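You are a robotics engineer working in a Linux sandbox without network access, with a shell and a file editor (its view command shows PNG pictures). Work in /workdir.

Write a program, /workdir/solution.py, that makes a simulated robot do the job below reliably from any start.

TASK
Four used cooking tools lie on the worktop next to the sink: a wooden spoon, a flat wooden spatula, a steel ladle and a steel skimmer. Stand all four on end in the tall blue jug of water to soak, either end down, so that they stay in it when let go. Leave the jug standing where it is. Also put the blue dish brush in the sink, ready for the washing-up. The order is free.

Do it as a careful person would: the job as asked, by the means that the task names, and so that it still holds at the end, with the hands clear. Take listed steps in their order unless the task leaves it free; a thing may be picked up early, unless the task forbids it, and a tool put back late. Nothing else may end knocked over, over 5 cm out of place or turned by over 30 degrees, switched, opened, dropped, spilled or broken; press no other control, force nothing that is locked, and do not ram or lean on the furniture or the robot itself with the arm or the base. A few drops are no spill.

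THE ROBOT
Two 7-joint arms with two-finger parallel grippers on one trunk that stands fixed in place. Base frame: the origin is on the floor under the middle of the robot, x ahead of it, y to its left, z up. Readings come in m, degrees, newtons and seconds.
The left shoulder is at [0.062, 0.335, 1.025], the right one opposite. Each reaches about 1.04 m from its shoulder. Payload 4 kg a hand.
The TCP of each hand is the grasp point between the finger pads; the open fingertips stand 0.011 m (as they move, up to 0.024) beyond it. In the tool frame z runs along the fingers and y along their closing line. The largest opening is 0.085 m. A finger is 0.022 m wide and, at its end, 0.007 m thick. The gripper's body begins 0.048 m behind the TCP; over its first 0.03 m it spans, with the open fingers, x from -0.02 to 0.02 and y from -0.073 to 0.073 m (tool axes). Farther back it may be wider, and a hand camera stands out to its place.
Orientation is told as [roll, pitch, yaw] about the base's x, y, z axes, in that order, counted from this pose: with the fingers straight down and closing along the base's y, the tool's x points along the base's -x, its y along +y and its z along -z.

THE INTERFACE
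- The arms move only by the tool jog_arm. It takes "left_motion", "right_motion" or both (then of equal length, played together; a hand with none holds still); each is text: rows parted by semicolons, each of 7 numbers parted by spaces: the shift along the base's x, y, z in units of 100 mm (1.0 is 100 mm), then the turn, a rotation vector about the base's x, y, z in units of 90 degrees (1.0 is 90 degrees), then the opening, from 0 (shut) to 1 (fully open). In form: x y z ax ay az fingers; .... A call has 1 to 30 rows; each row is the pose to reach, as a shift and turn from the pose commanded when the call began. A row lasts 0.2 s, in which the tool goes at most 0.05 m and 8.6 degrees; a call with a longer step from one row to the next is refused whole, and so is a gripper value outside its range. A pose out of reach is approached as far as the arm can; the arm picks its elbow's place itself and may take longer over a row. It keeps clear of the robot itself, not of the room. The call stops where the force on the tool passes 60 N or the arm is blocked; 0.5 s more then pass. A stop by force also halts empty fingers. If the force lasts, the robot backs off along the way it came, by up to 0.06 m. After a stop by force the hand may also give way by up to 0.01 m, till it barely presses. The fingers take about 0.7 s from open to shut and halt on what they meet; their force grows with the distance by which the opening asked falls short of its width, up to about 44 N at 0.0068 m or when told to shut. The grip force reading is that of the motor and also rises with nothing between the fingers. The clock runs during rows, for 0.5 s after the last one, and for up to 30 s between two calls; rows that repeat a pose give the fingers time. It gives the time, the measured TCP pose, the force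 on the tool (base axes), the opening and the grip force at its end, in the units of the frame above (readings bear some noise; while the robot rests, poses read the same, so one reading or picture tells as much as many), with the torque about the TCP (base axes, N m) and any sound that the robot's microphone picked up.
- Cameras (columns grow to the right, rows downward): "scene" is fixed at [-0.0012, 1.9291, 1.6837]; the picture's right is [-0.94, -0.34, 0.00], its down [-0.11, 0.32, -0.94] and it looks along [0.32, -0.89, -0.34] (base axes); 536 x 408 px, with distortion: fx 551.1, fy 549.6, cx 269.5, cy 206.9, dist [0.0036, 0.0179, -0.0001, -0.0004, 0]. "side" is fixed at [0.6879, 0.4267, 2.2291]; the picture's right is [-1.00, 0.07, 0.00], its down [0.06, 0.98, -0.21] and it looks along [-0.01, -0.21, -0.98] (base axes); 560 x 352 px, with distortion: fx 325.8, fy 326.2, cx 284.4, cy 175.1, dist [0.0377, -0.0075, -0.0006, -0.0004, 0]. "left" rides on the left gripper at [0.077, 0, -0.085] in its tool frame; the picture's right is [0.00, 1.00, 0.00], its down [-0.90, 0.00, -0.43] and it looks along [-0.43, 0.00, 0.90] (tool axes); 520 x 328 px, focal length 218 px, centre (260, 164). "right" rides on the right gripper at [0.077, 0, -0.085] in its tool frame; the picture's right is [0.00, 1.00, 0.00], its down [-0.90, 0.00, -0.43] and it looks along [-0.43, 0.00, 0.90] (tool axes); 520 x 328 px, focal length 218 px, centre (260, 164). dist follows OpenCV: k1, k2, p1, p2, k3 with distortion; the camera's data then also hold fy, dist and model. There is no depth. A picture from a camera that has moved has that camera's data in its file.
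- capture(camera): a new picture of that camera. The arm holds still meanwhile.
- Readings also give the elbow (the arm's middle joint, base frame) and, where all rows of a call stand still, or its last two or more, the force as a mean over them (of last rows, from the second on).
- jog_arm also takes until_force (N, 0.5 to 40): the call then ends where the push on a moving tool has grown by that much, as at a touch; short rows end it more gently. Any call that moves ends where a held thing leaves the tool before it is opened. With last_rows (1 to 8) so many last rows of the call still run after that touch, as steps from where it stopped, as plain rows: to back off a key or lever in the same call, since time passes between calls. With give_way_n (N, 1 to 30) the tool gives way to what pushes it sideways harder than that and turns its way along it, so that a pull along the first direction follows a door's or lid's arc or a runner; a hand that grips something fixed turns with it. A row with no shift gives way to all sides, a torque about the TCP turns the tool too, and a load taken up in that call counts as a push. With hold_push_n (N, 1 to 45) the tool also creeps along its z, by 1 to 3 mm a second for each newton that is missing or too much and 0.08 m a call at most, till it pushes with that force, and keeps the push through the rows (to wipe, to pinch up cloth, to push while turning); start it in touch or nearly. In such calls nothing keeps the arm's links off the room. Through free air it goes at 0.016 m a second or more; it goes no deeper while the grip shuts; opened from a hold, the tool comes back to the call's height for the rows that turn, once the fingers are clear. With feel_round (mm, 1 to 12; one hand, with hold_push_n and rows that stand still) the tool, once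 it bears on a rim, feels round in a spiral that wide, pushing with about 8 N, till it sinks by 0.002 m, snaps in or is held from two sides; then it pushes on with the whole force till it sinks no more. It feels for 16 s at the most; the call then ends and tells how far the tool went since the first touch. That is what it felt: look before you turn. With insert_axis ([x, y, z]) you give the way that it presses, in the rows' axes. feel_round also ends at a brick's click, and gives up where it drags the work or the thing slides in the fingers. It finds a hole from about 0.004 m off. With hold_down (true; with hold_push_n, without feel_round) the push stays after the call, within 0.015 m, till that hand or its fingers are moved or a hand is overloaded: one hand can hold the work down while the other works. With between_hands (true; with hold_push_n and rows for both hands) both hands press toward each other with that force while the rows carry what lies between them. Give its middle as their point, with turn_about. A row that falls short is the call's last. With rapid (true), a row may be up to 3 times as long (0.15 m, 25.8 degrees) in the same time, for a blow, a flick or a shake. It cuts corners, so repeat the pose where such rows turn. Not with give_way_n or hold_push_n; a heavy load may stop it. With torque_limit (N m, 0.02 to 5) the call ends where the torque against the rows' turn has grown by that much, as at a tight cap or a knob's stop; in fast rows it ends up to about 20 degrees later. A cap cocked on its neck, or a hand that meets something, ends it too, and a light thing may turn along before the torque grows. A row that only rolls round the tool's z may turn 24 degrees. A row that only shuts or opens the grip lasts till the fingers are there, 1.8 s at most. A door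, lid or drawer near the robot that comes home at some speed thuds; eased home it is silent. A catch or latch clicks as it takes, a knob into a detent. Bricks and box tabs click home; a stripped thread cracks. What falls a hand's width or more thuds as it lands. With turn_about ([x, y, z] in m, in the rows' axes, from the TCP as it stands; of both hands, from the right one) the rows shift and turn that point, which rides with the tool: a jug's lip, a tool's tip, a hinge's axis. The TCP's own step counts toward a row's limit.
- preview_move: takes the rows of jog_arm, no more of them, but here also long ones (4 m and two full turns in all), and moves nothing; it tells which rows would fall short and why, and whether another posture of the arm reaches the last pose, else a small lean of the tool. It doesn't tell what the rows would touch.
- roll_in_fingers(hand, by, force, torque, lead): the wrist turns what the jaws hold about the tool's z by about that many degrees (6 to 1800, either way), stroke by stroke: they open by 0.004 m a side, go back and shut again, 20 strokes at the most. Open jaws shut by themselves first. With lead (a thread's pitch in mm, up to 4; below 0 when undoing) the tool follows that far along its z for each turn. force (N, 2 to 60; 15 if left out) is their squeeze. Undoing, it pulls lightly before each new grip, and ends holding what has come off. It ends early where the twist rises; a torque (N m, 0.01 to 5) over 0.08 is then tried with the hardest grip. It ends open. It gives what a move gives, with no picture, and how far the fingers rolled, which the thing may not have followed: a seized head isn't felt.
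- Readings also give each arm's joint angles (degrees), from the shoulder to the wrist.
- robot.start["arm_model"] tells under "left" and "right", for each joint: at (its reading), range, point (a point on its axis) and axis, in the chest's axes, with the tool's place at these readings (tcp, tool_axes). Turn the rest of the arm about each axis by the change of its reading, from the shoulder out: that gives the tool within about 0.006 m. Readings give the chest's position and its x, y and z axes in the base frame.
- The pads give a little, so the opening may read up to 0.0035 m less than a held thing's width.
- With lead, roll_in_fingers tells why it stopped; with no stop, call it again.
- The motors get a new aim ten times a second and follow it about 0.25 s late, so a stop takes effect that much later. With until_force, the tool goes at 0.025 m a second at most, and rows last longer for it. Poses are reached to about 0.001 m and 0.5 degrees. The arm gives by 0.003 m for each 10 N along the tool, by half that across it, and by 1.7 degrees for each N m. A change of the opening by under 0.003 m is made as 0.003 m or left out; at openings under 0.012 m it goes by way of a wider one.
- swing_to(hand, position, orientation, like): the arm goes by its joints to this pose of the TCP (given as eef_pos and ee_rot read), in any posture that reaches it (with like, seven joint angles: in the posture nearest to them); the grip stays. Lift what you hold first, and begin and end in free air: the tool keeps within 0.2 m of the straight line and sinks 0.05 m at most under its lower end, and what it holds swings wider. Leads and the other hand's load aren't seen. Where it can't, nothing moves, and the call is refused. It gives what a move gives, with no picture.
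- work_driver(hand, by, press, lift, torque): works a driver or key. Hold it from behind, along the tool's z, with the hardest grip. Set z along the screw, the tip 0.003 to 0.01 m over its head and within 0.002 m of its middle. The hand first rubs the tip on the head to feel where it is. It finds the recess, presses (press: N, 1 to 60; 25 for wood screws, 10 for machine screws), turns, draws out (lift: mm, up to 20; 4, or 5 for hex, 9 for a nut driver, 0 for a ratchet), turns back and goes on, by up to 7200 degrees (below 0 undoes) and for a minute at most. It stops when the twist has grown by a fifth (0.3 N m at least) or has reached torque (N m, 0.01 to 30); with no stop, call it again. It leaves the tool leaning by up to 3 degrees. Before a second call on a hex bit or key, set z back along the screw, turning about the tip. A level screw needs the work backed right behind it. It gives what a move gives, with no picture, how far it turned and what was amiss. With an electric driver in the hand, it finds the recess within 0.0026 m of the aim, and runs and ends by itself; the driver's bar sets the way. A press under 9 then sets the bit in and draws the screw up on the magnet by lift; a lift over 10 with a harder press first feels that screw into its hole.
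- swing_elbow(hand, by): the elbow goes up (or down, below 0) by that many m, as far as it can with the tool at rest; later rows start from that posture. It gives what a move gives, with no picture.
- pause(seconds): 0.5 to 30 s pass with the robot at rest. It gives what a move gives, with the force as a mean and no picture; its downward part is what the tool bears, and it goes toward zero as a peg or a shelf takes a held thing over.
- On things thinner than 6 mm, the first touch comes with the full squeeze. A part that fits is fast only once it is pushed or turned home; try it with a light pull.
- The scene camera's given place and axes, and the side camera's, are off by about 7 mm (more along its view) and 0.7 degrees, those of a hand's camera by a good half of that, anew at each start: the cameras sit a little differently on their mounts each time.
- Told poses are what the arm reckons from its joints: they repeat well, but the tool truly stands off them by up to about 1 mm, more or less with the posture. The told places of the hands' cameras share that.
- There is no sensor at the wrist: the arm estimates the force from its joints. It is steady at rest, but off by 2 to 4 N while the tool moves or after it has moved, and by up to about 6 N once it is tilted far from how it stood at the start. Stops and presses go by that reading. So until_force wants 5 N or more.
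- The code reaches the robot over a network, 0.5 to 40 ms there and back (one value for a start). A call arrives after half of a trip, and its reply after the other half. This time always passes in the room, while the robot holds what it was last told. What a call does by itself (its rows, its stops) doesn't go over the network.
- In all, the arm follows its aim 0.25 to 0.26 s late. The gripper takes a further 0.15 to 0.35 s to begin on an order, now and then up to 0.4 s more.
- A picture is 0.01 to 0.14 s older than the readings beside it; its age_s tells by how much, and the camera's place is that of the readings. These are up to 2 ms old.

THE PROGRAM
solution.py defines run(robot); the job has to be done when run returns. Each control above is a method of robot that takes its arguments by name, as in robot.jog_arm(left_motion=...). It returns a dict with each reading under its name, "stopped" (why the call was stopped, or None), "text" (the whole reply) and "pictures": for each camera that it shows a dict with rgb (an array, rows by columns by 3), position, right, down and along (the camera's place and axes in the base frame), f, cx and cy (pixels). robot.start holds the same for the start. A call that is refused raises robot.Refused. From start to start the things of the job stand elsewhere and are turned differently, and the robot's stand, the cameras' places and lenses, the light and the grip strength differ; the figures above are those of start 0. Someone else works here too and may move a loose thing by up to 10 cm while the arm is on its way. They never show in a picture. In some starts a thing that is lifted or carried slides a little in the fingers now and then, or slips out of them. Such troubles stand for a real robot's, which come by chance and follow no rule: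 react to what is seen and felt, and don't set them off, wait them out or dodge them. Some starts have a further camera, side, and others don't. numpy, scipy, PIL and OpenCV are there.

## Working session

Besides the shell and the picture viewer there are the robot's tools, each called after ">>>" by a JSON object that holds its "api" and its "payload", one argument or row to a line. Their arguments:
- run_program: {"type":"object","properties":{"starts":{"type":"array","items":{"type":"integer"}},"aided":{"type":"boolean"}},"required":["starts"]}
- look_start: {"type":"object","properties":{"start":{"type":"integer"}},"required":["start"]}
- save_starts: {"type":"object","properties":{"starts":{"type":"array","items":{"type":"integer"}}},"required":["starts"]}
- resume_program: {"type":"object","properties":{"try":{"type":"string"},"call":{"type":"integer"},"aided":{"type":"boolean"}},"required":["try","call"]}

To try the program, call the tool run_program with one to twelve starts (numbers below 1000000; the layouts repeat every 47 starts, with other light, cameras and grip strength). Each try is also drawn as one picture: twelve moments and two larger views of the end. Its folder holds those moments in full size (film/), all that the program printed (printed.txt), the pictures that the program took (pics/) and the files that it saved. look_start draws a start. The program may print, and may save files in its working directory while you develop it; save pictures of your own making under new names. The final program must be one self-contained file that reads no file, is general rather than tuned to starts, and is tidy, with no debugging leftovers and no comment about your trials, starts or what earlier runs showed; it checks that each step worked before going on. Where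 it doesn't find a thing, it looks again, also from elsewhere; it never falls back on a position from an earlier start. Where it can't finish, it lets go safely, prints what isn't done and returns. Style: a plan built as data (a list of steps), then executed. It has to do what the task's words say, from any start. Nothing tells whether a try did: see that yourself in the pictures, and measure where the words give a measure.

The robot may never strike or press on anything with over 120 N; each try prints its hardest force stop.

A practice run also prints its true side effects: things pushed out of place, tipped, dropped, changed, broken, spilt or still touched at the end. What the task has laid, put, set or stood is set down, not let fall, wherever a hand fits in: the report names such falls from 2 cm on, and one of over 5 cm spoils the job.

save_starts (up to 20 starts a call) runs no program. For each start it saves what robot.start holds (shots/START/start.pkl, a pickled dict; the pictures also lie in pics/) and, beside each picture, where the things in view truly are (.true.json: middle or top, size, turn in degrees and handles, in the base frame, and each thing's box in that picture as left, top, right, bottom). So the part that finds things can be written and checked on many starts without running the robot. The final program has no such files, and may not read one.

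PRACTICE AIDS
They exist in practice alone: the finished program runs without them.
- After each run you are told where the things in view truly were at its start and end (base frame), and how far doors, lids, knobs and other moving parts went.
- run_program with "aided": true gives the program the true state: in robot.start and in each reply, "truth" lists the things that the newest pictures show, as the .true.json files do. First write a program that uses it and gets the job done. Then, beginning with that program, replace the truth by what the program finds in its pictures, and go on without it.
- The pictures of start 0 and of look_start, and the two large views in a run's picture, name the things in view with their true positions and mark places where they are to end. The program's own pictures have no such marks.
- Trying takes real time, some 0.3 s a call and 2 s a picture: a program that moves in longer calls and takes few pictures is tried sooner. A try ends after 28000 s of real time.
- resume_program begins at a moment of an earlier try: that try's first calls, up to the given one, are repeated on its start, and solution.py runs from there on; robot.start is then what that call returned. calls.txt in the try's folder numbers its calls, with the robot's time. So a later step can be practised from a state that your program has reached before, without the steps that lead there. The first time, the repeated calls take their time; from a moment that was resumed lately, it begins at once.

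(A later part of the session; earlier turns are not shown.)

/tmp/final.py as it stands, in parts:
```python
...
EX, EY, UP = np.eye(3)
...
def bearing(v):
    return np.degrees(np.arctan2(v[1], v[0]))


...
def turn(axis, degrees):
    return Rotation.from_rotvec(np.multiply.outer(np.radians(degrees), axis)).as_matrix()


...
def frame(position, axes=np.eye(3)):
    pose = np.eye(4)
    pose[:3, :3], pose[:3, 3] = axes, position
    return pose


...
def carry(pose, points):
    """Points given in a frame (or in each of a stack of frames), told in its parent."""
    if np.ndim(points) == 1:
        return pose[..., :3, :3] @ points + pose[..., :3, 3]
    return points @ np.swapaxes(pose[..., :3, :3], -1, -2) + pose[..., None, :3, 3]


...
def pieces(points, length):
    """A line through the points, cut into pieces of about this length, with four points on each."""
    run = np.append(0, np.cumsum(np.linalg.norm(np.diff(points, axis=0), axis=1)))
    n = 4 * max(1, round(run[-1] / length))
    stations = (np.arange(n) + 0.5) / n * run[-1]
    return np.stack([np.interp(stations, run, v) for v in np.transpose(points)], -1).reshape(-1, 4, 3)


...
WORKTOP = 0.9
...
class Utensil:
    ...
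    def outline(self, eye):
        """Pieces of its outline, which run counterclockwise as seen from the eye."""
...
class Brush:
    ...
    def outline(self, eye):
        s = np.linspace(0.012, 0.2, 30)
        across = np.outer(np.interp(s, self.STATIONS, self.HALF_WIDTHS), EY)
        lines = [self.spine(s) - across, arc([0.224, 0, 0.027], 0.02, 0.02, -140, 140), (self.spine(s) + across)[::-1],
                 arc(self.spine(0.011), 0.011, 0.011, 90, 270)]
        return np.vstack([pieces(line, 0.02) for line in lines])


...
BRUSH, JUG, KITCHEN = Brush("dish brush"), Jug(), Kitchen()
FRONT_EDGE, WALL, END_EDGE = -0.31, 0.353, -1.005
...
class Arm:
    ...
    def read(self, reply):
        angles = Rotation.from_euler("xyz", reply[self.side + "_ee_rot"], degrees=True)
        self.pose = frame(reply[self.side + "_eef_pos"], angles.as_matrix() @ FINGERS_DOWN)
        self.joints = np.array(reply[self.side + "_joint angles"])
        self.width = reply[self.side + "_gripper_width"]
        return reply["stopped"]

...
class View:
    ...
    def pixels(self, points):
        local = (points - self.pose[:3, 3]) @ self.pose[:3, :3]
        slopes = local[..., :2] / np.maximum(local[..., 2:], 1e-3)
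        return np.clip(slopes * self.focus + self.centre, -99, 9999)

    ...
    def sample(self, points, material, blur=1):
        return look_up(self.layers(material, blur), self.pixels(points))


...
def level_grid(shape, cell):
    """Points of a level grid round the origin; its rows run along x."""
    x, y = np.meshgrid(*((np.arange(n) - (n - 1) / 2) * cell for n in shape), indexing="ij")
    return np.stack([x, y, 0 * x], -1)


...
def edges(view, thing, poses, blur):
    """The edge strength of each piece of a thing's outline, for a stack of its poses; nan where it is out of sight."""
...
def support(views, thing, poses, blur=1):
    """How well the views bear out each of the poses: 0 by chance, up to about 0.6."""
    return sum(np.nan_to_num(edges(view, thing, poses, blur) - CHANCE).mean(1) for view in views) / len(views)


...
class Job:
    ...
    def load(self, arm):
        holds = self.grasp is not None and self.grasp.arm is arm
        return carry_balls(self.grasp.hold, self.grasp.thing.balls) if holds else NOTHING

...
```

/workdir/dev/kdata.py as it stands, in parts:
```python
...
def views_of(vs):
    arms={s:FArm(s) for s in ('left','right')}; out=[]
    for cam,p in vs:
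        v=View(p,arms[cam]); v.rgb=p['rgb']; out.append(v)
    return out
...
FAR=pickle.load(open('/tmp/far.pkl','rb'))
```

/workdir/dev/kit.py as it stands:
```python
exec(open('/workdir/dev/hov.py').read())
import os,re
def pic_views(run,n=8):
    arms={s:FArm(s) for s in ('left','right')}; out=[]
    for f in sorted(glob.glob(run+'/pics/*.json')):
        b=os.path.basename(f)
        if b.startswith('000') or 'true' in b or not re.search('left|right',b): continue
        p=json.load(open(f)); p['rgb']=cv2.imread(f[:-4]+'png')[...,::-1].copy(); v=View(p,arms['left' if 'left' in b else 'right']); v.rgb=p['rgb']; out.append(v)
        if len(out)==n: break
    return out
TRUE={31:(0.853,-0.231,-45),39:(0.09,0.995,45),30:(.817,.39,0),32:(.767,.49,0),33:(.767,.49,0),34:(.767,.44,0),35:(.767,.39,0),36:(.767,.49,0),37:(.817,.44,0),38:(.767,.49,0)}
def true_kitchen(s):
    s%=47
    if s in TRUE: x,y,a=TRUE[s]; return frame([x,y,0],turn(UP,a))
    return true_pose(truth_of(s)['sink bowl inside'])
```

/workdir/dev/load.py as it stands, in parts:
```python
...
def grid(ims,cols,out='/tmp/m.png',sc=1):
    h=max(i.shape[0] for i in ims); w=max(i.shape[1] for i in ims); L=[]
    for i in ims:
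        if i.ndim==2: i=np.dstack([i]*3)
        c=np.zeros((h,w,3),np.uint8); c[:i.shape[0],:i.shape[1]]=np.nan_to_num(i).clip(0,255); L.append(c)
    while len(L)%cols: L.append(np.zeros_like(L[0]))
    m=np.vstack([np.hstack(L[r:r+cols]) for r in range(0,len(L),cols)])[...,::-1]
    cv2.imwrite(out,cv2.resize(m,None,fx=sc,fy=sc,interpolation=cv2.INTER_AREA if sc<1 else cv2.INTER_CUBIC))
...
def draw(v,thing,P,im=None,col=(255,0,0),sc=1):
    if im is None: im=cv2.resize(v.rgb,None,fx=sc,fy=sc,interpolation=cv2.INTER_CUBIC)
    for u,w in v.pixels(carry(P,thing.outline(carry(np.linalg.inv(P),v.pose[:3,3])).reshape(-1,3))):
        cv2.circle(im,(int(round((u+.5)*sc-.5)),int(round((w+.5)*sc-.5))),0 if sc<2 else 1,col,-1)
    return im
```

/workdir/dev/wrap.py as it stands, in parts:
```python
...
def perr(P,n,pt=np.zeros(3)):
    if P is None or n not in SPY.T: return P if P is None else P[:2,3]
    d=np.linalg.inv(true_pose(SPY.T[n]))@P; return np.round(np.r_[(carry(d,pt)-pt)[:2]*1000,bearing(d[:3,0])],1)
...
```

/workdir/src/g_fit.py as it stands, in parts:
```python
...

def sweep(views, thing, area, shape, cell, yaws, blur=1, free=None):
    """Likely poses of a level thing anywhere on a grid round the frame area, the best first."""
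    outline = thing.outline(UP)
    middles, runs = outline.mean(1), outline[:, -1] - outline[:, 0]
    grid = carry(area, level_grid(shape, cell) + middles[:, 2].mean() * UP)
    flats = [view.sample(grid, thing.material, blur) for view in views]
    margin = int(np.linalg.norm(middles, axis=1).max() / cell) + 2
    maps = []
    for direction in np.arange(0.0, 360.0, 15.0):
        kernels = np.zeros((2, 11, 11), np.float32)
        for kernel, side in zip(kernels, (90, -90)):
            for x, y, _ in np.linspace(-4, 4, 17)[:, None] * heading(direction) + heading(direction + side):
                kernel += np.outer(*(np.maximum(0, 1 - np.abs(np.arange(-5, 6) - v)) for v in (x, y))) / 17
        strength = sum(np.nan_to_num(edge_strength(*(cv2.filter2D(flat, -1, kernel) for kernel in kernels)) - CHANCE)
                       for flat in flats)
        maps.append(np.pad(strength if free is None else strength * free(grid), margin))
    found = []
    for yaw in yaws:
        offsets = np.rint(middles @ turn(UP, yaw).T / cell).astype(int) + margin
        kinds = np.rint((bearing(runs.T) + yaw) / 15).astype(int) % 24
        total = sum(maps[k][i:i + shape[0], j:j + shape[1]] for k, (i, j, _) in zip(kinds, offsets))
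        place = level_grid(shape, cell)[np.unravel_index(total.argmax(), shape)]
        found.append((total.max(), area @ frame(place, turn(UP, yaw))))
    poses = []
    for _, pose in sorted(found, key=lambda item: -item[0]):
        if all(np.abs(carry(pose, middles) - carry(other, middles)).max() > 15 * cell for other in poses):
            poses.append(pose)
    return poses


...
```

```bash
cd /workdir && cat > /tmp/k3.py <<'EOF'
exec(open('/workdir/dev/kdata.py').read())
import warnings; warnings.simplefilter('ignore')
C={**pickle.load(open('/tmp/kc0.pkl','rb')),**pickle.load(open('/tmp/kc1.pkl','rb'))}
O=KITCHEN.outline(UP); M=O.mean(1)
front=np.abs(M[:,0]-FRONT_EDGE)<1e-3; wall=np.abs(M[:,0]-WALL)<1e-3; end=np.abs(M[:,1]-END_EDGE)<1e-3; sink=~(front|wall|end)
near=M[:,1]<-0.25
G=dict(front=front,wall=wall,end=end,sink=sink)
top = level_grid((8, 9), 0.07).reshape(-1, 3) + [0.02, -0.63, WORKTOP]
def feats(views,p):
    E=np.array([edges(v,KITCHEN,p[None],2)[0] for v in views]); m=np.nanmean(E,0)
    g=np.array([v.sample(carry(p,top)[None],'grey')[0,:,2] for v in views]); gm=np.nanmean(g,0)
    return [np.nanmean(m[k]) for k in G.values()],[np.isfinite(m[k]).mean() for k in G.values()],np.nanmean(gm),np.isfinite(gm).mean()
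R={}
for (s,n),(gs,fits,slid) in sorted(C.items()):
    V=views_of(FAR[s])[:n]; K=true_kitchen(s); rows=[]
    for k,p in enumerate(fits+slid):
        e=perr(p,K,np.array([0,-0.6,0])); ok=np.abs(e[:2]).max()<25 and abs(e[2])<2
        rows.append((k,ok,e,*feats(V,p),perr(gs[k],K,np.array([0,-0.6,0])) if k<len(fits) else None))
    R[s,n]=rows
pickle.dump(R,open('/tmp/kr.pkl','wb'))
for key,rows in R.items():
    first=[r[0] for r in rows if r[1]]
    t=[r for r in rows if r[1]]
    if not t: print(key,'NO TRUE'); continue
    r=t[0]; print(key,int(bearing(true_kitchen(key[0])[:3,0]).round()),'rank',r[0],np.round(r[2]),np.round(r[3],2),np.round(r[4],2),'%.2f %.2f'%r[5:7])
EOF
OMP_NUM_THREADS=1 python3 /tmp/k3.py | awk '$3!=0 || NR%4==0 || $5!=0'
```

```text
(3, 4) 0 rank 0 [ 1. -1.  0.] [0.45 0.64 0.42 0.68] [0.76 1.   1.   1.  ] 0.89 0.97
(5, 4) 45 rank 0 [6. 6. 0.] [0.39 0.64 0.72 0.69] [0.24 0.86 1.   0.33] 0.97 0.97
(5, 8) 45 rank 0 [6. 3. 0.] [0.2  0.63 0.66 0.77] [0.48 1.   1.   0.72] 0.93 1.00
(6, 4) 0 rank 0 [-3.  5. -0.] [0.15 0.65 0.65 0.72] [0.67 1.   1.   0.94] 0.90 0.96
(7, 4) 45 rank 0 [ 6.  1. -0.] [0.24 0.66 0.76 0.72] [0.33 0.86 1.   0.5 ] 0.91 1.00
(7, 8) 45 rank 0 [ 6.  4. -0.] [0.26 0.67 0.8  0.8 ] [0.57 1.   1.   0.83] 0.91 1.00
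(9, 4) -45 rank 0 [ 0. -5.  0.] [0.5  0.63 0.69 0.75] [0.57 1.   0.44 1.  ] 0.87 0.74
(11, 4) -45 rank 0 [-3. -3.  0.] [0.57 0.64 0.66 0.66] [0.52 1.   0.33 1.  ] 0.91 0.74
(13, 4) 0 rank 0 [ 1. -3.  0.] [0.33 0.54 0.62 0.69] [0.67 1.   1.   0.94] 0.87 0.96
(17, 4) 0 rank 0 [-4.  1. -1.] [0.25 0.55 0.77 0.66] [0.76 1.   1.   1.  ] 0.90 0.96
(21, 4) 0 rank 0 [-7. -7.  1.] [0.5  0.6  0.29 0.59] [0.71 1.   1.   0.94] 0.88 0.99
(25, 4) 0 rank 0 [ 1.  3. -0.] [0.16 0.65 0.72 0.66] [0.76 1.   1.   1.  ] 0.88 0.97
(29, 4) 0 rank 0 [14.  3.  0.] [0.13 0.62 0.75 0.75] [0.67 1.   1.   0.94] 0.86 0.96
(31, 4) -45 rank 0 [-8. -9. -0.] [0.45 0.62 0.1  0.51] [0.43 1.   0.33 1.  ] 0.85 0.61
(31, 8) -45 rank 0 [-8. -9.  1.] [0.44 0.55 0.18 0.55] [0.71 1.   0.44 1.  ] 0.92 0.96
(32, 4) 0 rank 0 [-3. 11. -0.] [0.18 0.6  0.77 0.62] [0.67 1.   1.   1.  ] 0.88 0.96
(36, 4) 0 rank 0 [ 6. -2.  0.] [0.2  0.57 0.72 0.66] [0.67 1.   1.   1.  ] 0.89 0.97
(39, 4) 45 rank 0 [-3. -0. -0.] [0.29 0.66 0.58 0.82] [0.14 0.71 1.   0.17] 0.95 0.82
(39, 8) 45 rank 0 [-1.  5.  0.] [0.15 0.63 0.67 0.6 ] [0.33 1.   1.   0.72] 0.93 1.00
(51, 4) 0 rank 0 [7. 7. 0.] [0.17 0.61 0.69 0.71] [0.76 1.   1.   0.94] 0.90 0.99
(64, 4) 0 rank 0 [-1.  5.  0.] [0.28 0.65 0.75 0.66] [0.76 1.   1.   1.  ] 0.90 0.96
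(78, 4) -45 rank 0 [1. 2. 1.] [0.41 0.67 0.83 0.77] [0.43 1.   0.33 1.  ] 0.85 0.64
(78, 8) -45 rank 0 [-1.  2.  0.] [0.31 0.66 0.71 0.76] [0.76 1.   0.33 1.  ] 0.93 0.96
(86, 4) 45 rank 0 [-4. 11. -0.] [0.7  0.63 0.77 0.87] [0.14 0.71 1.   0.17] 0.96 0.81
(86, 8) 45 rank 0 [-3.  9. -0.] [0.25 0.61 0.73 0.62] [0.33 1.   1.   0.72] 0.92 1.00
(94, 4) 0 rank 0 [-5.  4. -0.] [0.34 0.66 0.8  0.6 ] [0.67 1.   1.   1.  ] 0.94 0.96
(99, 4) 45 rank 0 [-3.  4.  0.] [0.54 0.66 0.71 0.56] [0.19 0.86 1.   0.33] 0.97 0.97
(99, 8) 45 rank 0 [-6.  8. -0.] [0.32 0.61 0.78 0.7 ] [0.48 1.   1.   0.67] 0.94 1.00
(105, 4) -45 rank 0 [-5. -6. -1.] [0.48 0.63 0.17 0.74] [0.57 1.   0.33 1.  ] 0.93 0.72
(107, 4) 0 rank 0 [-4.  4. -0.] [0.32 0.62 0.65 0.75] [0.67 1.   1.   0.94] 0.89 0.96
(112, 4) 0 rank 0 [-1.  2. -1.] [0.17 0.64 0.7  0.7 ] [0.67 1.   1.   0.94] 0.87 0.96
(121, 4) 0 rank 0 [-7. -7. -0.] [0.65 0.53 0.33 0.59] [0.71 1.   1.   1.  ] 0.85 0.97
(125, 4) -45 rank 0 [ 1. -7. -0.] [0.46 0.65 0.14 0.75] [0.43 1.   0.44 1.  ] 0.91 0.64
(125, 8) -45 rank 0 [ 2. -7. -0.] [0.31 0.64 0.28 0.77] [0.76 1.   0.44 1.  ] 0.94 0.96
(133, 4) 45 rank 0 [-1.  0. -0.] [0.17 0.63 0.76 0.85] [0.14 0.71 1.   0.17] 0.97 0.82
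(133, 8) 45 rank 0 [-1.  0. -0.] [0.22 0.62 0.74 0.72] [0.38 1.   1.   0.72] 0.95 1.00
(146, 4) 45 rank 0 [ 5.  1. -1.] [0.73 0.57 0.6  0.63] [0.19 0.86 1.   0.44] 0.97 0.97
(146, 8) 45 rank 0 [ 4.  1. -1.] [0.32 0.59 0.67 0.54] [0.48 1.   1.   0.83] 0.93 1.00
(148, 4) 45 rank 0 [-1.  5. -1.] [0.5  0.61 0.75 0.69] [0.33 0.86 1.   0.44] 0.93 0.99
(148, 8) 45 rank 0 [-2.  2. -1.] [0.32 0.62 0.76 0.71] [0.57 1.   1.   0.83] 0.91 1.00
(150, 4) -45 rank 0 [-5. -2. -0.] [0.46 0.65 0.13 0.79] [0.57 1.   0.44 1.  ] 0.87 0.74
(150, 8) -45 rank 0 [-0. -1.  0.] [0.32 0.6  0.54 0.76] [0.81 1.   0.44 1.  ] 0.89 1.00
(152, 4) -45 rank 0 [-2. -1.  0.] [0.4  0.64 0.75 0.76] [0.57 1.   0.33 1.  ] 0.90 0.74
(152, 8) -45 rank 0 [-1.  0.  0.] [0.28 0.63 0.56 0.74] [0.81 1.   0.78 1.  ] 0.93 0.99
(172, 4) -45 rank 0 [10.  1.  1.] [0.47 0.6  0.49 0.76] [0.43 1.   0.44 1.  ] 0.87 0.65
(172, 8) -45 rank 0 [ 9. -2.  0.] [0.31 0.6  0.77 0.76] [0.76 1.   0.44 1.  ] 0.91 0.96
(180, 4) 45 rank 0 [ 3. 10.  0.] [0.13 0.63 0.61 0.85] [0.14 0.71 1.   0.17] 0.97 0.81
(180, 8) 45 rank 0 [-5. 11. -0.] [0.53 0.61 0.64 0.66] [0.33 1.   1.   0.72] 0.94 1.00
(193, 4) 45 rank 0 [-11.   3.  -0.] [0.79 0.66 0.77 0.66] [0.19 0.86 1.   0.33] 0.96 0.97
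(193, 8) 45 rank 0 [-6.  4. -0.] [0.34 0.65 0.75 0.6 ] [0.48 1.   1.   0.72] 0.93 1.00
(195, 4) 45 rank 0 [-5.  9. -0.] [0.45 0.65 0.7  0.64] [0.29 0.86 1.   0.39] 0.93 0.99
(195, 8) 45 rank 0 [-6.  8. -0.] [0.38 0.65 0.75 0.59] [0.52 1.   1.   0.83] 0.92 1.00
```

```bash
cd /workdir && cat > /tmp/k4.py <<'EOF'
exec(open('/workdir/dev/kdata.py').read())
import warnings; warnings.simplefilter('ignore')
C={**pickle.load(open('/tmp/kc0.pkl','rb')),**pickle.load(open('/tmp/kc1.pkl','rb'))}
O=KITCHEN.outline(UP); M=O.mean(1)
front=np.abs(M[:,0]-FRONT_EDGE)<1e-3; wall=np.abs(M[:,0]-WALL)<1e-3; end=np.abs(M[:,1]-END_EDGE)<1e-3; sink=~(front|wall|end)
G=dict(front=front,wall=wall,end=end,sink=sink)
top = level_grid((8, 9), 0.07).reshape(-1, 3) + [0.02, -0.63, WORKTOP]
def feats(views,p,b):
    E=np.array([edges(v,KITCHEN,p[None],b)[0] for v in views]); m=np.nanmean(E,0)
    g=np.array([v.sample(carry(p,top)[None],'grey')[0,:,2] for v in views]); gm=np.nanmean(g,0)
    return np.r_[[np.nanmean(m[k]) for k in G.values()],[np.isfinite(m[k]).mean() for k in G.values()],np.nanmean(gm),np.isfinite(gm).mean()]
rows=[]
for (s,n),(gs,fits,slid) in sorted(C.items()):
    V=views_of(FAR[s])[:n]; K=true_kitchen(s)
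    for k,p in enumerate(fits+slid):
        e=perr(p,K,np.array([0,-0.6,0])); ok=np.abs(e[:2]).max()<25 and abs(e[2])<2
        rows.append(np.r_[s,n,k if k<len(fits) else 100+k-len(fits),ok,e,feats(V,p,4)])
np.save('/tmp/kr.npy',np.array(rows))
EOF
OMP_NUM_THREADS=1 python3 /tmp/k4.py; python3 - <<'EOF'
import numpy as np
np.set_printoptions(precision=2,suppress=True,linewidth=200)
R=np.load('/tmp/kr.npy'); ok=R[:,3]>0
print('first guess wrong:',R[(R[:,2]==0)&~ok][:,:7])
T=R[ok&(R[:,2]<100)]
print('true min',np.nanmin(T[:,7:],0)); print('true 10%',np.nanpercentile(T[:,7:],10,axis=0)); print('true med',np.nanmedian(T[:,7:],0))
W=R[~ok]; sc=np.nan_to_num(W[:,8:11]).min(1)
print(W[np.argsort(-sc)[:25]])
sc=np.nan_to_num(T[:,8:11]).min(1); print(T[np.argsort(sc)[:8]])
EOF
```

```text
first guess wrong: []
true min [0.08 0.42 0.16 0.25 0.14 0.71 0.33 0.11 0.8  0.61]
true 10% [0.2  0.58 0.6  0.66 0.42 1.   0.44 0.67 0.86 0.93]
true med [0.37 0.65 0.74 0.73 0.67 1.   1.   0.94 0.89 0.97]
[[141.     4.     1.     0.    21.78  -2.12   2.02   0.27   0.64   0.66   0.68   0.67   1.     1.     1.     0.89   0.97]
 [ 36.     4.     1.     0.    27.08  -1.35   2.28   0.2    0.64   0.64   0.7    0.71   1.     1.     1.     0.88   0.97]
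 [193.     8.     1.     0.    -8.07  -0.51  -2.02   0.48   0.66   0.74   0.61   0.48   1.     1.     0.83   0.94   1.  ]
 [121.     4.     1.     0.   -19.88  -5.81  -2.43   0.42   0.6    0.7    0.66   0.81   1.     1.     1.     0.87   0.97]
 [ 23.     4.     2.     0.    -3.38  14.65  -2.29   0.29   0.59   0.72   0.68   0.81   1.     1.     1.     0.88   0.99]
 [120.     4.     2.     0.    32.53   0.41   3.2    0.25   0.59   0.67   0.61   0.71   1.     1.     1.     0.89   0.97]
 [ 49.     4.     2.     0.    43.95   5.73   2.63   0.13   0.59   0.63   0.71   0.67   1.     1.     0.94   0.89   0.99]
 [ 25.     4.     2.     0.   -16.7    0.85  -2.03   0.4    0.59   0.72   0.74   0.76   1.     1.     0.94   0.87   0.96]
 [ 26.     4.     2.     0.   -20.14  -0.48  -2.06   0.34   0.58   0.75   0.73   0.67   1.     1.     1.     0.89   0.94]
 [123.     4.     1.     0.    25.77   6.44   2.22   0.17   0.61   0.58   0.74   0.67   1.     1.     0.94   0.84   0.97]
 [ 30.     4.     2.     0.   -23.46   0.57  -3.13   0.3    0.58   0.69   0.66   0.81   1.     1.     0.94   0.85   0.99]
 [ 12.     4.     1.     0.    29.76   3.77   3.01   0.17   0.61   0.57   0.74   0.71   1.     1.     1.     0.86   0.97]
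 [152.     8.     2.     0.    34.23  -1.77   3.57   0.28   0.56   0.57   0.77   0.86   1.     0.78   1.     0.91   1.  ]
 [ 14.     4.     2.     0.    35.1   -0.86   3.85   0.26   0.59   0.56   0.71   0.76   1.     1.     0.94   0.87   0.99]
 [  8.     4.     2.     0.    24.12  -0.68   2.26   0.2    0.66   0.55   0.71   0.71   1.     1.     1.     0.87   0.97]
 [116.     4.     1.     0.    29.75  -1.19   2.81   0.27   0.63   0.55   0.74   0.67   1.     1.     1.     0.89   0.97]
 [  0.     4.     3.     0.   -27.76   5.85  -3.2    0.36   0.55   0.68   0.65   0.67   1.     1.     1.     0.92   0.96]
 [116.     4.     2.     0.   -27.71   0.64  -1.91   0.5    0.54   0.69   0.75   0.67   1.     1.     0.94   0.9    0.96]
 [110.     4.     1.     0.    22.85   3.84   2.16   0.31   0.63   0.54   0.7    0.76   1.     1.     0.94   0.85   1.  ]
 [ 53.     4.     1.     0.    21.13   0.41   2.17   0.22   0.62   0.54   0.76   0.67   1.     1.     0.94   0.87   0.96]
 [112.     4.     2.     0.   -31.92   8.32  -3.94   0.17   0.54   0.64   0.63   0.67   1.     1.     0.94   0.88   0.94]
 [193.     8.     5.     0.    40.8    0.83   4.95   0.18   0.53   0.54   0.67   0.57   1.     1.     0.67   0.92   1.  ]
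 [108.     4.     2.     0.   -27.21  -1.92  -2.15   0.4    0.53   0.71   0.71   0.76   1.     1.     1.     0.91   0.97]
 [121.     4.     2.     0.    25.82  -5.53   1.87   0.31   0.65   0.53   0.69   0.76   1.     1.     0.94   0.82   0.99]
 [  7.     8.     4.     0.   -31.     6.67  -3.28   0.48   0.52   0.75   0.75   0.48   1.     1.     0.89   0.93   1.  ]]
[[ 31.     4.     0.     1.    -7.51  -9.05  -0.23   0.61   0.64   0.16   0.61   0.43   1.     0.33   1.     0.85   0.61]
 [105.     4.     2.     1.   -14.46  -5.74  -1.78   0.52   0.64   0.22   0.79   0.52   1.     0.33   1.     0.91   0.69]
 [ 99.     4.     3.     1.   -10.14   5.28   1.88   0.72   0.43   0.75   0.25   0.19   0.81   1.     0.33   0.92   0.96]
 [193.     4.     5.     1.    -1.22   0.09  -1.86   0.67   0.64   0.77   0.29   0.19   0.86   1.     0.33   0.96   0.97]
 [ 31.     8.     0.     1.    -7.95  -9.31   0.56   0.55   0.59   0.31   0.64   0.71   1.     0.33   1.     0.92   0.96]
 [ 86.     8.     1.     1.   -18.4    6.69   1.18   0.28   0.42   0.75   0.45   0.29   1.     1.     0.72   0.95   1.  ]
 [193.     8.     2.     1.   -22.81   6.39   0.89   0.65   0.45   0.77   0.55   0.48   1.     1.     0.61   0.94   1.  ]
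 [ 32.     4.     1.     1.    18.     1.42   1.92   0.26   0.63   0.47   0.73   0.67   1.     1.     1.     0.83   0.97]]
```

```bash
cd /workdir && python3 - <<'EOF'
import numpy as np
np.set_printoptions(precision=2,suppress=True,linewidth=200)
R=np.load('/tmp/kr.npy'); far=(np.abs(R[:,4:6]).max(1)>70)|(np.abs(R[:,6])>7)
T=R[R[:,2]==0]; W=R[far]
print(len(T),len(W))
def show(f,name):
    a,b=f(T),f(W); print(name,'true low',np.sort(a)[:6],'wrong high',np.sort(b)[::-1][:6]); return b
z=np.nan_to_num
b=show(lambda X:z(X[:,8:11]).min(1),'min(wall,end,sink)')
b=show(lambda X:z(X[:,[8,10]]).min(1),'min(wall,sink)')
print(W[np.argsort(-b)[:6]])
b=show(lambda X:z(X[:,8:11]).mean(1),'mean(wall,end,sink)')
print(W[np.argsort(-b)[:6]])
b=show(lambda X:z(X[:,7:11]).mean(1),'mean all')
b=show(lambda X:z(X[:,8:11]).mean(1)*z(X[:,15]),'mean*grey')
print(W[np.argsort(-b)[:6]])
print(np.abs(T[:,4:7]).max(0))
EOF
```

```text
99 944
min(wall,end,sink) true low [0.16 0.31 0.5  0.51 0.53 0.56] wrong high [0.52 0.51 0.51 0.51 0.51 0.5 ]
min(wall,sink) true low [0.59 0.59 0.6  0.6  0.6  0.61] wrong high [0.65 0.57 0.56 0.54 0.54 0.54]
[[133.     8.   103.     0.     7.18 737.48  -1.49    nan   0.67   0.51   0.65   0.     0.81   0.78   0.17   0.99   0.76]
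 [ 39.     8.   103.     0.    -2.11 736.05   0.07    nan   0.66   0.45   0.57   0.     0.76   0.78   0.17   0.98   0.75]
 [ 86.     8.   103.     0.    -1.39 735.38  -0.17    nan   0.65   0.46   0.56   0.     0.76   0.78   0.17   0.99   0.75]
 [195.     8.   103.     0.     0.2  776.97  -1.31   0.4    0.66   0.52   0.54   0.05   0.95   1.     0.5    0.99   0.86]
 [ 33.     4.     2.     0.   -95.4  714.64 -33.48   0.13   0.54   0.39   0.54   0.67   1.     0.56   1.     0.95   0.97]
 [ 20.     4.     3.     0.   -96.86 713.95 -33.93   0.13   0.57   0.46   0.54   0.67   1.     0.56   1.     0.99   0.97]]
mean(wall,end,sink) true low [0.47 0.51 0.61 0.62 0.62 0.65] wrong high [0.61 0.57 0.57 0.57 0.57 0.56]
[[ 133.      8.    103.      0.      7.18  737.48   -1.49     nan    0.67    0.51    0.65    0.      0.81    0.78    0.17    0.99    0.76]
 [ 148.      8.    103.      0.     11.4   775.4    -0.74    0.07    0.65    0.56    0.51    0.05    0.95    1.      0.5     0.99    0.86]
 [ 195.      8.    103.      0.      0.2   776.97   -1.31    0.4     0.66    0.52    0.54    0.05    0.95    1.      0.5     0.99    0.86]
 [   7.      8.    103.      0.      9.39  780.72   -0.36    0.33    0.64    0.55    0.51    0.05    0.95    1.      0.5     0.99    0.86]
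 [  10.      4.      5.      0.   -383.21   96.42  -23.45    0.13    0.57    0.75    0.38    0.14    1.      0.22    0.94    0.79    0.42]
 [  39.      8.    103.      0.     -2.11  736.05    0.07     nan    0.66    0.45    0.57    0.      0.76    0.78    0.17    0.98    0.75]]
mean all true low [0.5  0.52 0.53 0.53 0.54 0.55] wrong high [0.56 0.56 0.56 0.56 0.55 0.55]
mean*grey true low [0.4  0.47 0.53 0.54 0.55 0.56] wrong high [0.6  0.57 0.57 0.56 0.55 0.55]
[[133.     8.   103.     0.     7.18 737.48  -1.49    nan   0.67   0.51   0.65   0.     0.81   0.78   0.17   0.99   0.76]
 [148.     8.   103.     0.    11.4  775.4   -0.74   0.07   0.65   0.56   0.51   0.05   0.95   1.     0.5    0.99   0.86]
 [195.     8.   103.     0.     0.2  776.97  -1.31   0.4    0.66   0.52   0.54   0.05   0.95   1.     0.5    0.99   0.86]
 [  7.     8.   103.     0.     9.39 780.72  -0.36   0.33   0.64   0.55   0.51   0.05   0.95   1.     0.5    0.99   0.86]
 [ 86.     8.   103.     0.    -1.39 735.38  -0.17    nan   0.65   0.46   0.56   0.     0.76   0.78   0.17   0.99   0.75]
 [ 39.     8.   103.     0.    -2.11 736.05   0.07    nan   0.66   0.45   0.57   0.     0.76   0.78   0.17   0.98   0.75]]
[21.38 11.36  1.17]
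```

```bash
cd /workdir && cat > /tmp/k5.py <<'EOF'
exec(open('/workdir/dev/kdata.py').read())
import warnings; warnings.simplefilter('ignore')
C={**pickle.load(open('/tmp/kc0.pkl','rb')),**pickle.load(open('/tmp/kc1.pkl','rb'))}
top = level_grid((15, 17), 0.04).reshape(-1, 3) + [0.02, -0.63, WORKTOP]
def feats(views,p):
    out=[support(views,KITCHEN,p[None],b)[0] for b in (2,4,6)]
    for tol in (0.12,0.2):
        L=[]
        for v in views:
            s=v.sample(carry(p,top)[None],'grey',4)[0]
            if np.isfinite(s[:,0]).sum()<20: continue
            L.append(np.where(np.isfinite(s[:,0]),(np.abs(s[:,0]-np.nanmedian(s[:,0]))<tol)*s[:,2],np.nan))
        out.append(np.nanmean(np.nanmean(L,0)) if L else 0)
    return out
rows=[]
for (s,n),(gs,fits,slid) in sorted(C.items()):
    V=views_of(FAR[s])[:n]; K=true_kitchen(s)
    for k,p in enumerate(fits+slid): rows.append(feats(V,p))
np.save('/tmp/kr2.npy',np.array(rows))
EOF
OMP_NUM_THREADS=1 python3 /tmp/k5.py; python3 - <<'EOF'
import numpy as np
np.set_printoptions(precision=2,suppress=True,linewidth=200)
R=np.c_[np.load('/tmp/kr.npy'),np.load('/tmp/kr2.npy')]; far=(np.abs(R[:,4:6]).max(1)>70)|(np.abs(R[:,6])>7)
T=R[R[:,2]==0]; W=R[far]
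z=np.nan_to_num
for c,name in zip(range(17,22),('sup2','sup4','sup6','flat.12','flat.2')):
    ratio=[(t[c]/W[(W[:,0]==t[0])&(W[:,1]==t[1]),c].max(),t[0],t[1]) for t in T]
    print(name,'true',np.sort(T[:,c])[:4],'wrong',np.sort(W[:,c])[::-1][:4],'ratio',np.array(sorted(ratio)[:5]).round(2).tolist())
f=lambda X:z(X[:,8:11]).mean(1)*X[:,21]
print(np.sort(f(T))[:6],np.sort(f(W))[::-1][:6]); print(W[np.argsort(-f(W))[:5]]); print(T[np.argsort(f(T))[:5]])
EOF
```

```text
sup2 true [0.08 0.08 0.09 0.09] wrong [0.2  0.19 0.19 0.19] ratio [[0.8, 39.0, 4.0], [0.87, 31.0, 4.0], [0.88, 180.0, 4.0], [0.94, 31.0, 8.0], [1.01, 172.0, 4.0]]
sup4 true [0.09 0.09 0.1  0.1 ] wrong [0.25 0.24 0.24 0.24] ratio [[0.65, 180.0, 4.0], [0.7, 86.0, 4.0], [0.71, 39.0, 4.0], [0.75, 133.0, 4.0], [0.75, 31.0, 4.0]]
sup6 true [0.09 0.1  0.1  0.1 ] wrong [0.27 0.27 0.27 0.27] ratio [[0.58, 39.0, 4.0], [0.6, 180.0, 4.0], [0.61, 86.0, 4.0], [0.65, 133.0, 4.0], [0.73, 180.0, 8.0]]
flat.12 true [0.31 0.38 0.41 0.42] wrong [0.75 0.74 0.74 0.72] ratio [[0.6, 19.0, 4.0], [0.65, 39.0, 4.0], [0.77, 141.0, 4.0], [0.77, 22.0, 4.0], [0.79, 31.0, 4.0]]
flat.2 true [0.56 0.59 0.59 0.61] wrong [0.88 0.87 0.86 0.85] ratio [[0.83, 39.0, 4.0], [0.84, 19.0, 4.0], [0.85, 31.0, 4.0], [0.86, 152.0, 4.0], [0.87, 22.0, 4.0]]
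[0.26 0.3  0.39 0.43 0.43 0.43] [0.44 0.43 0.42 0.42 0.41 0.4 ]
[[  10.      4.      5.      0.   -383.21   96.42  -23.45    0.13    0.57    0.75    0.38    0.14    1.      0.22    0.94    0.79    0.42    0.07    0.1     0.12    0.65    0.78]
 [ 100.      4.      4.      0.   -350.73   67.16  -19.98    0.16    0.53    0.62    0.46    0.19    1.      0.33    0.94    0.87    0.43    0.07    0.1     0.12    0.62    0.81]
 [  73.      4.      2.      0.   -162.07   15.64  -12.68    0.38    0.52    0.43    0.54    0.33    1.      0.67    1.      0.89    0.81    0.09    0.13    0.16    0.7     0.84]
 [   1.      4.      6.      0.   -347.82   79.14  -20.03    0.14    0.49    0.6     0.45    0.19    1.      0.33    0.94    0.87    0.44    0.07    0.1     0.11    0.71    0.81]
 [  34.      4.      2.      0.   -382.95   92.42  -24.7     0.2     0.55    0.62    0.43    0.19    1.      0.22    0.94    0.73    0.38    0.08    0.11    0.12    0.72    0.76]]
[[ 31.     4.     0.     1.    -7.51  -9.05  -0.23   0.61   0.64   0.16   0.61   0.43   1.     0.33   1.     0.85   0.61   0.14   0.17   0.19   0.48   0.56]
 [ 31.     8.     0.     1.    -7.95  -9.31   0.56   0.55   0.59   0.31   0.64   0.71   1.     0.33   1.     0.92   0.96   0.13   0.16   0.18   0.41   0.59]
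 [ 19.     4.     0.     1.    21.38  -5.77  -0.29   0.14   0.67   0.71   0.6    0.86   1.     1.     0.94   0.82   0.99   0.16   0.2    0.22   0.31   0.59]
 [121.     4.     0.     1.    -6.94  -7.31  -0.18   0.67   0.63   0.58   0.66   0.71   1.     1.     1.     0.85   0.97   0.19   0.23   0.25   0.47   0.68]
 [ 37.     4.     0.     1.    -0.46   3.61  -0.11   0.35   0.64   0.74   0.74   0.76   1.     1.     0.94   0.88   0.99   0.21   0.23   0.24   0.38   0.61]]
```

```bash
cd /workdir && cat > /tmp/k6.py <<'EOF'
import sys,inspect
exec(open('/workdir/dev/kdata.py').read())
src=open('src/g_fit.py').read(); a=src.index('def sweep'); b=src.index('    poses = []\n    for _, pose in sorted(found')
exec(src[a:b].replace('def sweep','def sweep2').replace("        place = level_grid(shape, cell)[np.unravel_index(total.argmax(), shape)]\n        found.append((total.max(), area @ frame(place, turn(UP, yaw))))","        found.append(total)")+'    return np.array(found)\n')
part=int(sys.argv[1])
yaws=np.arange(-75, 76, 1.5); area=frame([0.6,0.1,0]); G=carry(area,level_grid((250,360),0.008))
for s in [s for s in sorted(FAR) if len(FAR[s])==8 or s%47 in (0,9,11) or s%5==0][part::2]:
    V=views_of(FAR[s]); K=true_kitchen(s)
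    for n in sorted({4,len(V)}):
        T=sweep2(V[:n],KITCHEN,area,(250,360),0.008,yaws,blur=3)
        near=(np.linalg.norm(G-K[:3,3],axis=-1)<0.15)[None]&(np.abs(yaws-bearing(K[:3,0]))<10)[:,None,None]
        W=np.where(near,-9,T); k,i,j=np.unravel_index(W.argmax(),W.shape)
        print(s,n,round(bearing(K[:3,0])),'true %.1f wrong %.1f ratio %.2f'%(T[near].max(),W.max(),T[near].max()/W.max()),perr(frame(G[i,j],turn(UP,yaws[k])),K).round())
EOF
export OMP_NUM_THREADS=1; (python3 /tmp/k6.py 0 >/tmp/o0 & python3 /tmp/k6.py 1 > /tmp/o1; wait); cat /tmp/o0 /tmp/o1 | sort -k9 -n | head -40
```

```text
31 4 -45 true 33.6 wrong 33.3 ratio 1.01 [-17. 434.   2.]
31 8 -45 true 59.7 wrong 59.0 ratio 1.01 [-17. 774.   0.]
11 4 -45 true 44.2 wrong 38.4 ratio 1.15 [-11. 769.   0.]
172 4 -45 true 45.0 wrong 38.9 ratio 1.16 [  6. 785.   0.]
105 4 -45 true 46.7 wrong 38.3 ratio 1.22 [  0. 769.   0.]
125 4 -45 true 45.9 wrong 36.8 ratio 1.25 [  6. 774.   0.]
78 4 -45 true 48.5 wrong 38.3 ratio 1.26 [ -6. 785.   0.]
172 8 -45 true 78.1 wrong 61.1 ratio 1.28 [ -0. 779.   0.]
78 8 -45 true 82.5 wrong 63.5 ratio 1.30 [-11. 779.   0.]
9 4 -45 true 49.4 wrong 38.0 ratio 1.30 [ -0. 774.   0.]
152 4 -45 true 47.8 wrong 36.2 ratio 1.32 [  0. 781.   0.]
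39 4 45 true 21.2 wrong 15.9 ratio 1.33 [ -566. -2017.    30.]
125 8 -45 true 79.6 wrong 59.4 ratio 1.34 [  6. 774.   0.]
133 4 45 true 22.2 wrong 16.4 ratio 1.35 [ -323. -1933.    -0.]
150 4 -45 true 49.7 wrong 36.1 ratio 1.38 [ -0. 174.   0.]
150 8 -45 true 79.5 wrong 55.6 ratio 1.43 [ -6. 768.   0.]
180 4 45 true 21.7 wrong 15.0 ratio 1.45 [ -317. -1916.    -0.]
86 4 45 true 23.5 wrong 16.0 ratio 1.46 [ -323. -1921.     1.]
152 8 -45 true 81.7 wrong 55.5 ratio 1.47 [ -6. 775.   0.]
193 4 45 true 28.1 wrong 19.0 ratio 1.48 [  -6. -771.   -0.]
195 4 45 true 25.9 wrong 17.0 ratio 1.52 [  -6. -765.   -0.]
148 4 45 true 26.0 wrong 16.5 ratio 1.57 [   6. -765.    3.]
5 4 45 true 28.4 wrong 17.7 ratio 1.60 [  11. -765.   -0.]
120 4 0 true 50.0 wrong 30.9 ratio 1.62 [-171.   -2.    2.]
99 4 45 true 27.7 wrong 17.1 ratio 1.63 [   0. -765.   -0.]
30 4 0 true 48.1 wrong 28.9 ratio 1.66 [ -5. 434.   0.]
39 8 45 true 42.5 wrong 25.2 ratio 1.69 [ -312. -1797.    -0.]
7 4 45 true 29.6 wrong 17.4 ratio 1.70 [  11. -771.   -0.]
94 4 0 true 53.5 wrong 31.2 ratio 1.72 [  -3. -176.    0.]
100 4 0 true 54.0 wrong 30.9 ratio 1.74 [ -3. 152.   0.]
146 4 45 true 24.6 wrong 13.9 ratio 1.76 [  11. -765.   -0.]
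15 4 0 true 52.1 wrong 29.7 ratio 1.76 [ -3. 216.   0.]
110 4 0 true 48.6 wrong 27.1 ratio 1.79 [ -5. 778.   0.]
10 4 0 true 51.4 wrong 28.3 ratio 1.81 [ -11. -160.    0.]
20 4 0 true 50.9 wrong 28.2 ratio 1.81 [ 13. 158.   0.]
47 4 0 true 51.0 wrong 28.2 ratio 1.81 [  -3. -176.    0.]
141 4 0 true 44.6 wrong 24.3 ratio 1.84 [-171.    0.    2.]
25 4 0 true 48.3 wrong 26.3 ratio 1.84 [ -3. 458.   2.]
193 8 45 true 56.5 wrong 30.3 ratio 1.87 [  -6. -771.   -0.]
0 4 0 true 49.5 wrong 25.6 ratio 1.93 [-163.    8.    0.]
```

```bash
cd /workdir && OMP_NUM_THREADS=1 python3 - <<'EOF'
exec(open('/workdir/dev/kdata.py').read())
V=views_of(FAR[31]); K=true_kitchen(31)
ims=[draw(V[k],KITCHEN,K,sc=2) for k in (0,2,3,7)]
grid(ims,2,'/tmp/m.png',0.85)
EOF
```

```text
(no output)
```

View /tmp/m.png

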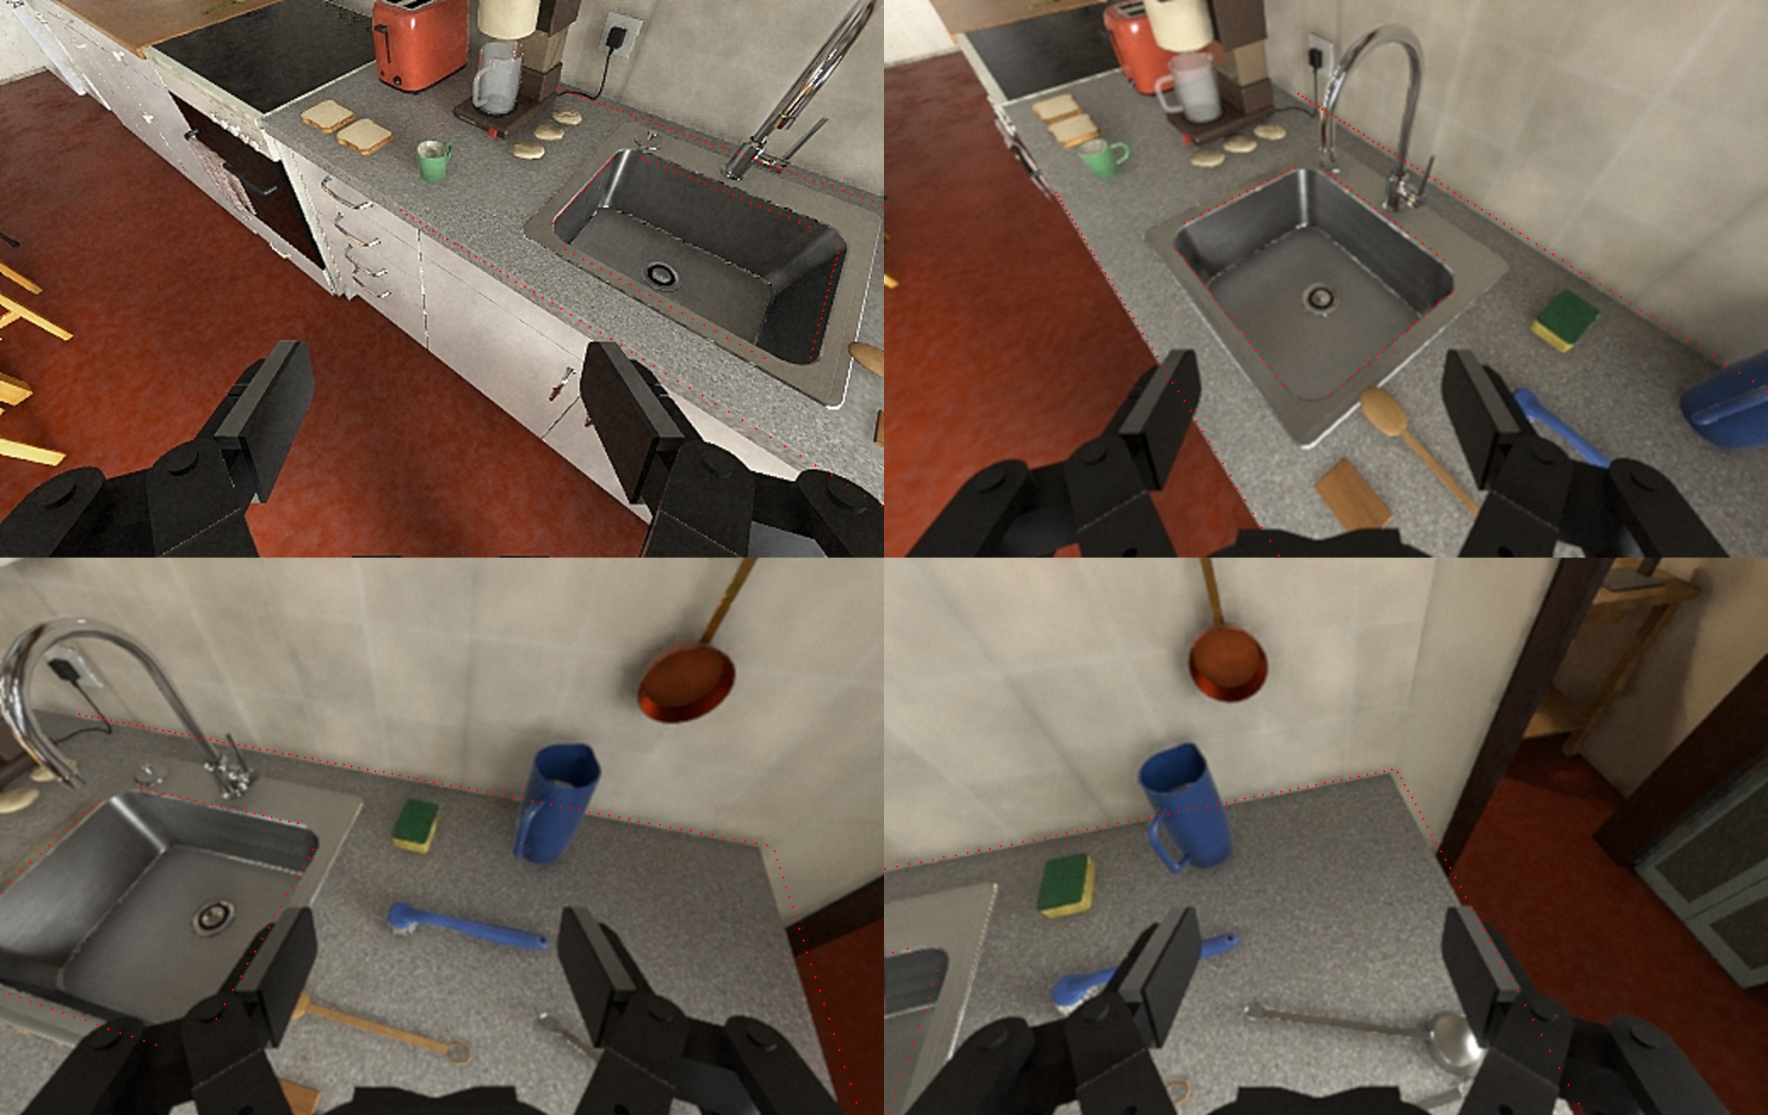

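```bash
cd /workdir && cat > /tmp/k7.py <<'EOF'
import sys,inspect
exec(open('/workdir/dev/kdata.py').read())
src=open('src/g_fit.py').read(); a=src.index('def sweep'); b=src.index('    poses = []\n    for _, pose in sorted(found')
exec(src[a:b].replace('def sweep','def sweep2').replace("        place = level_grid(shape, cell)[np.unravel_index(total.argmax(), shape)]\n        found.append((total.max(), area @ frame(place, turn(UP, yaw))))","        found.append(total)")+'    return np.array(found)\n')
part=int(sys.argv[1])
class K2:
    material='grey'
    def __init__(s,rep,ymax): s.rep=rep; s.ymax=ymax
    def outline(s,eye):
        corners = [(FRONT_EDGE, s.ymax), (FRONT_EDGE, END_EDGE), (WALL, END_EDGE), (WALL, s.ymax)]
        lines = list(zip(corners, corners[1:]))+[corners[1:3]]*(s.rep-1)
        for x, y in ((0.186, 0.228), (-0.186, -0.228)):
            lines += [[(x, -0.8 * y), (x, 0.8 * y)], [(0.8 * x, y), (-0.8 * x, y)]]*s.rep
        return np.vstack([pieces(np.c_[line, [WORKTOP] * 2], 0.07) for line in lines])
yaws=np.arange(-75, 76, 1.5); area=frame([0.6,0.1,0])
sets=[(s,n) for s in (31,11,172,105,39,133,193,195,120,30,19,0) for n in sorted({4,len(FAR[s])})]
VV={s:views_of(FAR[s]) for s,_ in sets}
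for cell,blur,rep,ymax in [(c,b,r,y) for c,b in ((0.008,3),(0.012,3),(0.016,3),(0.02,3)) for r,y in ((1,0.5),(2,0.5),(2,0.25),(3,0.25))][part::2]:
    shape=(int(2/cell),int(2.9/cell)); G=carry(area,level_grid(shape,cell)); out=[]
    for s,n in sets:
        K=true_kitchen(s); T=sweep2(VV[s][:n],K2(rep,ymax),area,shape,cell,yaws,blur=blur)
        near=(np.linalg.norm(G-K[:3,3],axis=-1)<0.12)[None]&(np.abs(yaws-bearing(K[:3,0]))<10)[:,None,None]
        out.append(T[near].max()/np.where(near,-9,T).max())
    print(cell,blur,rep,ymax,np.round(out,2),'min %.2f'%min(out),flush=True)
print(sets)
EOF
export OMP_NUM_THREADS=1; (python3 /tmp/k7.py 0 >/tmp/o0 & python3 /tmp/k7.py 1 > /tmp/o1; wait); cat /tmp/o0 /tmp/o1 | sort -u
python3 - <<'EOF'
exec(open('/workdir/dev/kdata.py').read())
ims=[]; seen=set()
for s in sorted(FAR):
    if s%47 in seen: continue
    seen.add(s%47); V=views_of(FAR[s]); K=true_kitchen(s); P=carry(K,np.array([0.32,-0.72,1.2]))
    best=None
    for v in V:
        u,w=v.pixels(P); m=min(u,w,520-u,328-w)
        if best is None or m>best[0]: best=(m,v,u,w)
    m,v,u,w=best; im=cv2.getRectSubPix(np.ascontiguousarray(v.rgb),(90,90),(float(u),float(w))).copy(); cv2.circle(im,(45,45),1,(0,255,0),-1); cv2.putText(im,'%d:%d'%(s,m),(2,86),0,0.35,(0,0,255)); ims.append(im)
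grid(ims,10,'/tmp/m.png',1.3)
EOF
```

```text
0.008 3 1 0.5 [1.01 1.01 1.15 1.16 1.28 1.22 1.33 1.69 1.34 2.   1.48 1.87 1.52 1.93 1.62 1.66 1.58 1.93] min 1.01
0.008 3 2 0.25 [0.99 1.04 1.19 1.28 1.39 1.44 1.35 1.7  1.45 1.69 1.76 2.06 1.69 2.03 1.58 1.63 1.39 1.76] min 0.99
0.008 3 2 0.5 [1.13 1.16 1.31 1.43 1.51 1.49 1.29 1.77 1.43 1.69 1.52 1.98 1.5  1.99 1.61 1.69 1.46 1.88] min 1.13
0.008 3 3 0.25 [1.   1.13 1.18 1.28 1.4  1.44 1.27 1.49 1.33 1.51 1.53 1.8  1.63 1.87 1.58 1.62 1.36 1.77] min 1.00
0.012 3 1 0.5 [0.88 0.95 1.03 1.1  1.24 1.12 1.08 1.29 1.12 1.53 1.33 1.63 1.41 1.67 1.52 1.58 1.43 1.64] min 0.88
0.012 3 2 0.25 [0.86 0.95 1.01 1.1  1.23 1.24 1.16 1.29 1.31 1.53 1.43 1.73 1.55 1.79 1.44 1.56 1.29 1.56] min 0.86
0.012 3 2 0.5 [0.93 1.02 1.11 1.19 1.31 1.33 1.13 1.36 1.32 1.58 1.37 1.78 1.43 1.72 1.45 1.57 1.34 1.64] min 0.93
0.012 3 3 0.25 [0.9  1.02 0.98 1.09 1.22 1.25 1.17 1.33 1.26 1.4  1.24 1.57 1.41 1.65 1.41 1.53 1.29 1.51] min 0.90
0.016 3 1 0.5 [0.88 0.91 0.96 1.01 1.11 1.05 0.87 1.01 0.93 1.26 1.2  1.49 1.3  1.52 1.45 1.54 1.47 1.51] min 0.87
0.016 3 2 0.25 [0.82 0.89 0.95 0.99 1.09 1.08 0.92 1.02 1.09 1.23 1.11 1.44 1.26 1.59 1.32 1.4  1.34 1.49] min 0.82
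0.016 3 2 0.5 [0.96 0.98 1.03 1.1  1.2  1.18 0.9  1.06 1.06 1.31 1.09 1.48 1.24 1.59 1.36 1.46 1.39 1.55] min 0.90
0.016 3 3 0.25 [0.85 0.96 0.93 0.99 1.09 1.09 0.94 1.06 1.08 1.25 1.   1.34 1.14 1.47 1.29 1.36 1.25 1.36] min 0.85
0.02 3 1 0.5 [0.84 0.91 0.9  0.91 1.05 0.99 0.74 0.89 0.83 1.03 1.09 1.29 1.17 1.46 1.39 1.45 1.37 1.39] min 0.74
0.02 3 2 0.25 [0.82 0.95 0.9  0.9  1.06 0.97 0.78 0.9  0.92 1.08 0.94 1.31 1.13 1.34 1.29 1.36 1.42 1.39] min 0.78
0.02 3 2 0.5 [0.92 1.   0.95 0.98 1.12 1.07 0.8  0.9  0.92 1.08 0.94 1.32 1.1  1.39 1.35 1.43 1.5  1.45] min 0.80
0.02 3 3 0.25 [0.83 0.98 0.88 0.9  1.06 0.96 0.8  0.9  0.96 1.1  0.84 1.19 1.03 1.27 1.18 1.22 1.3  1.24] min 0.80
[(31, 4), (31, 8), (11, 4), (172, 4), (172, 8), (105, 4), (39, 4), (39, 8), (133, 4), (133, 8), (193, 4), (193, 8), (195, 4), (195, 8), (120, 4), (30, 4), (19, 4), (0, 4)]
```

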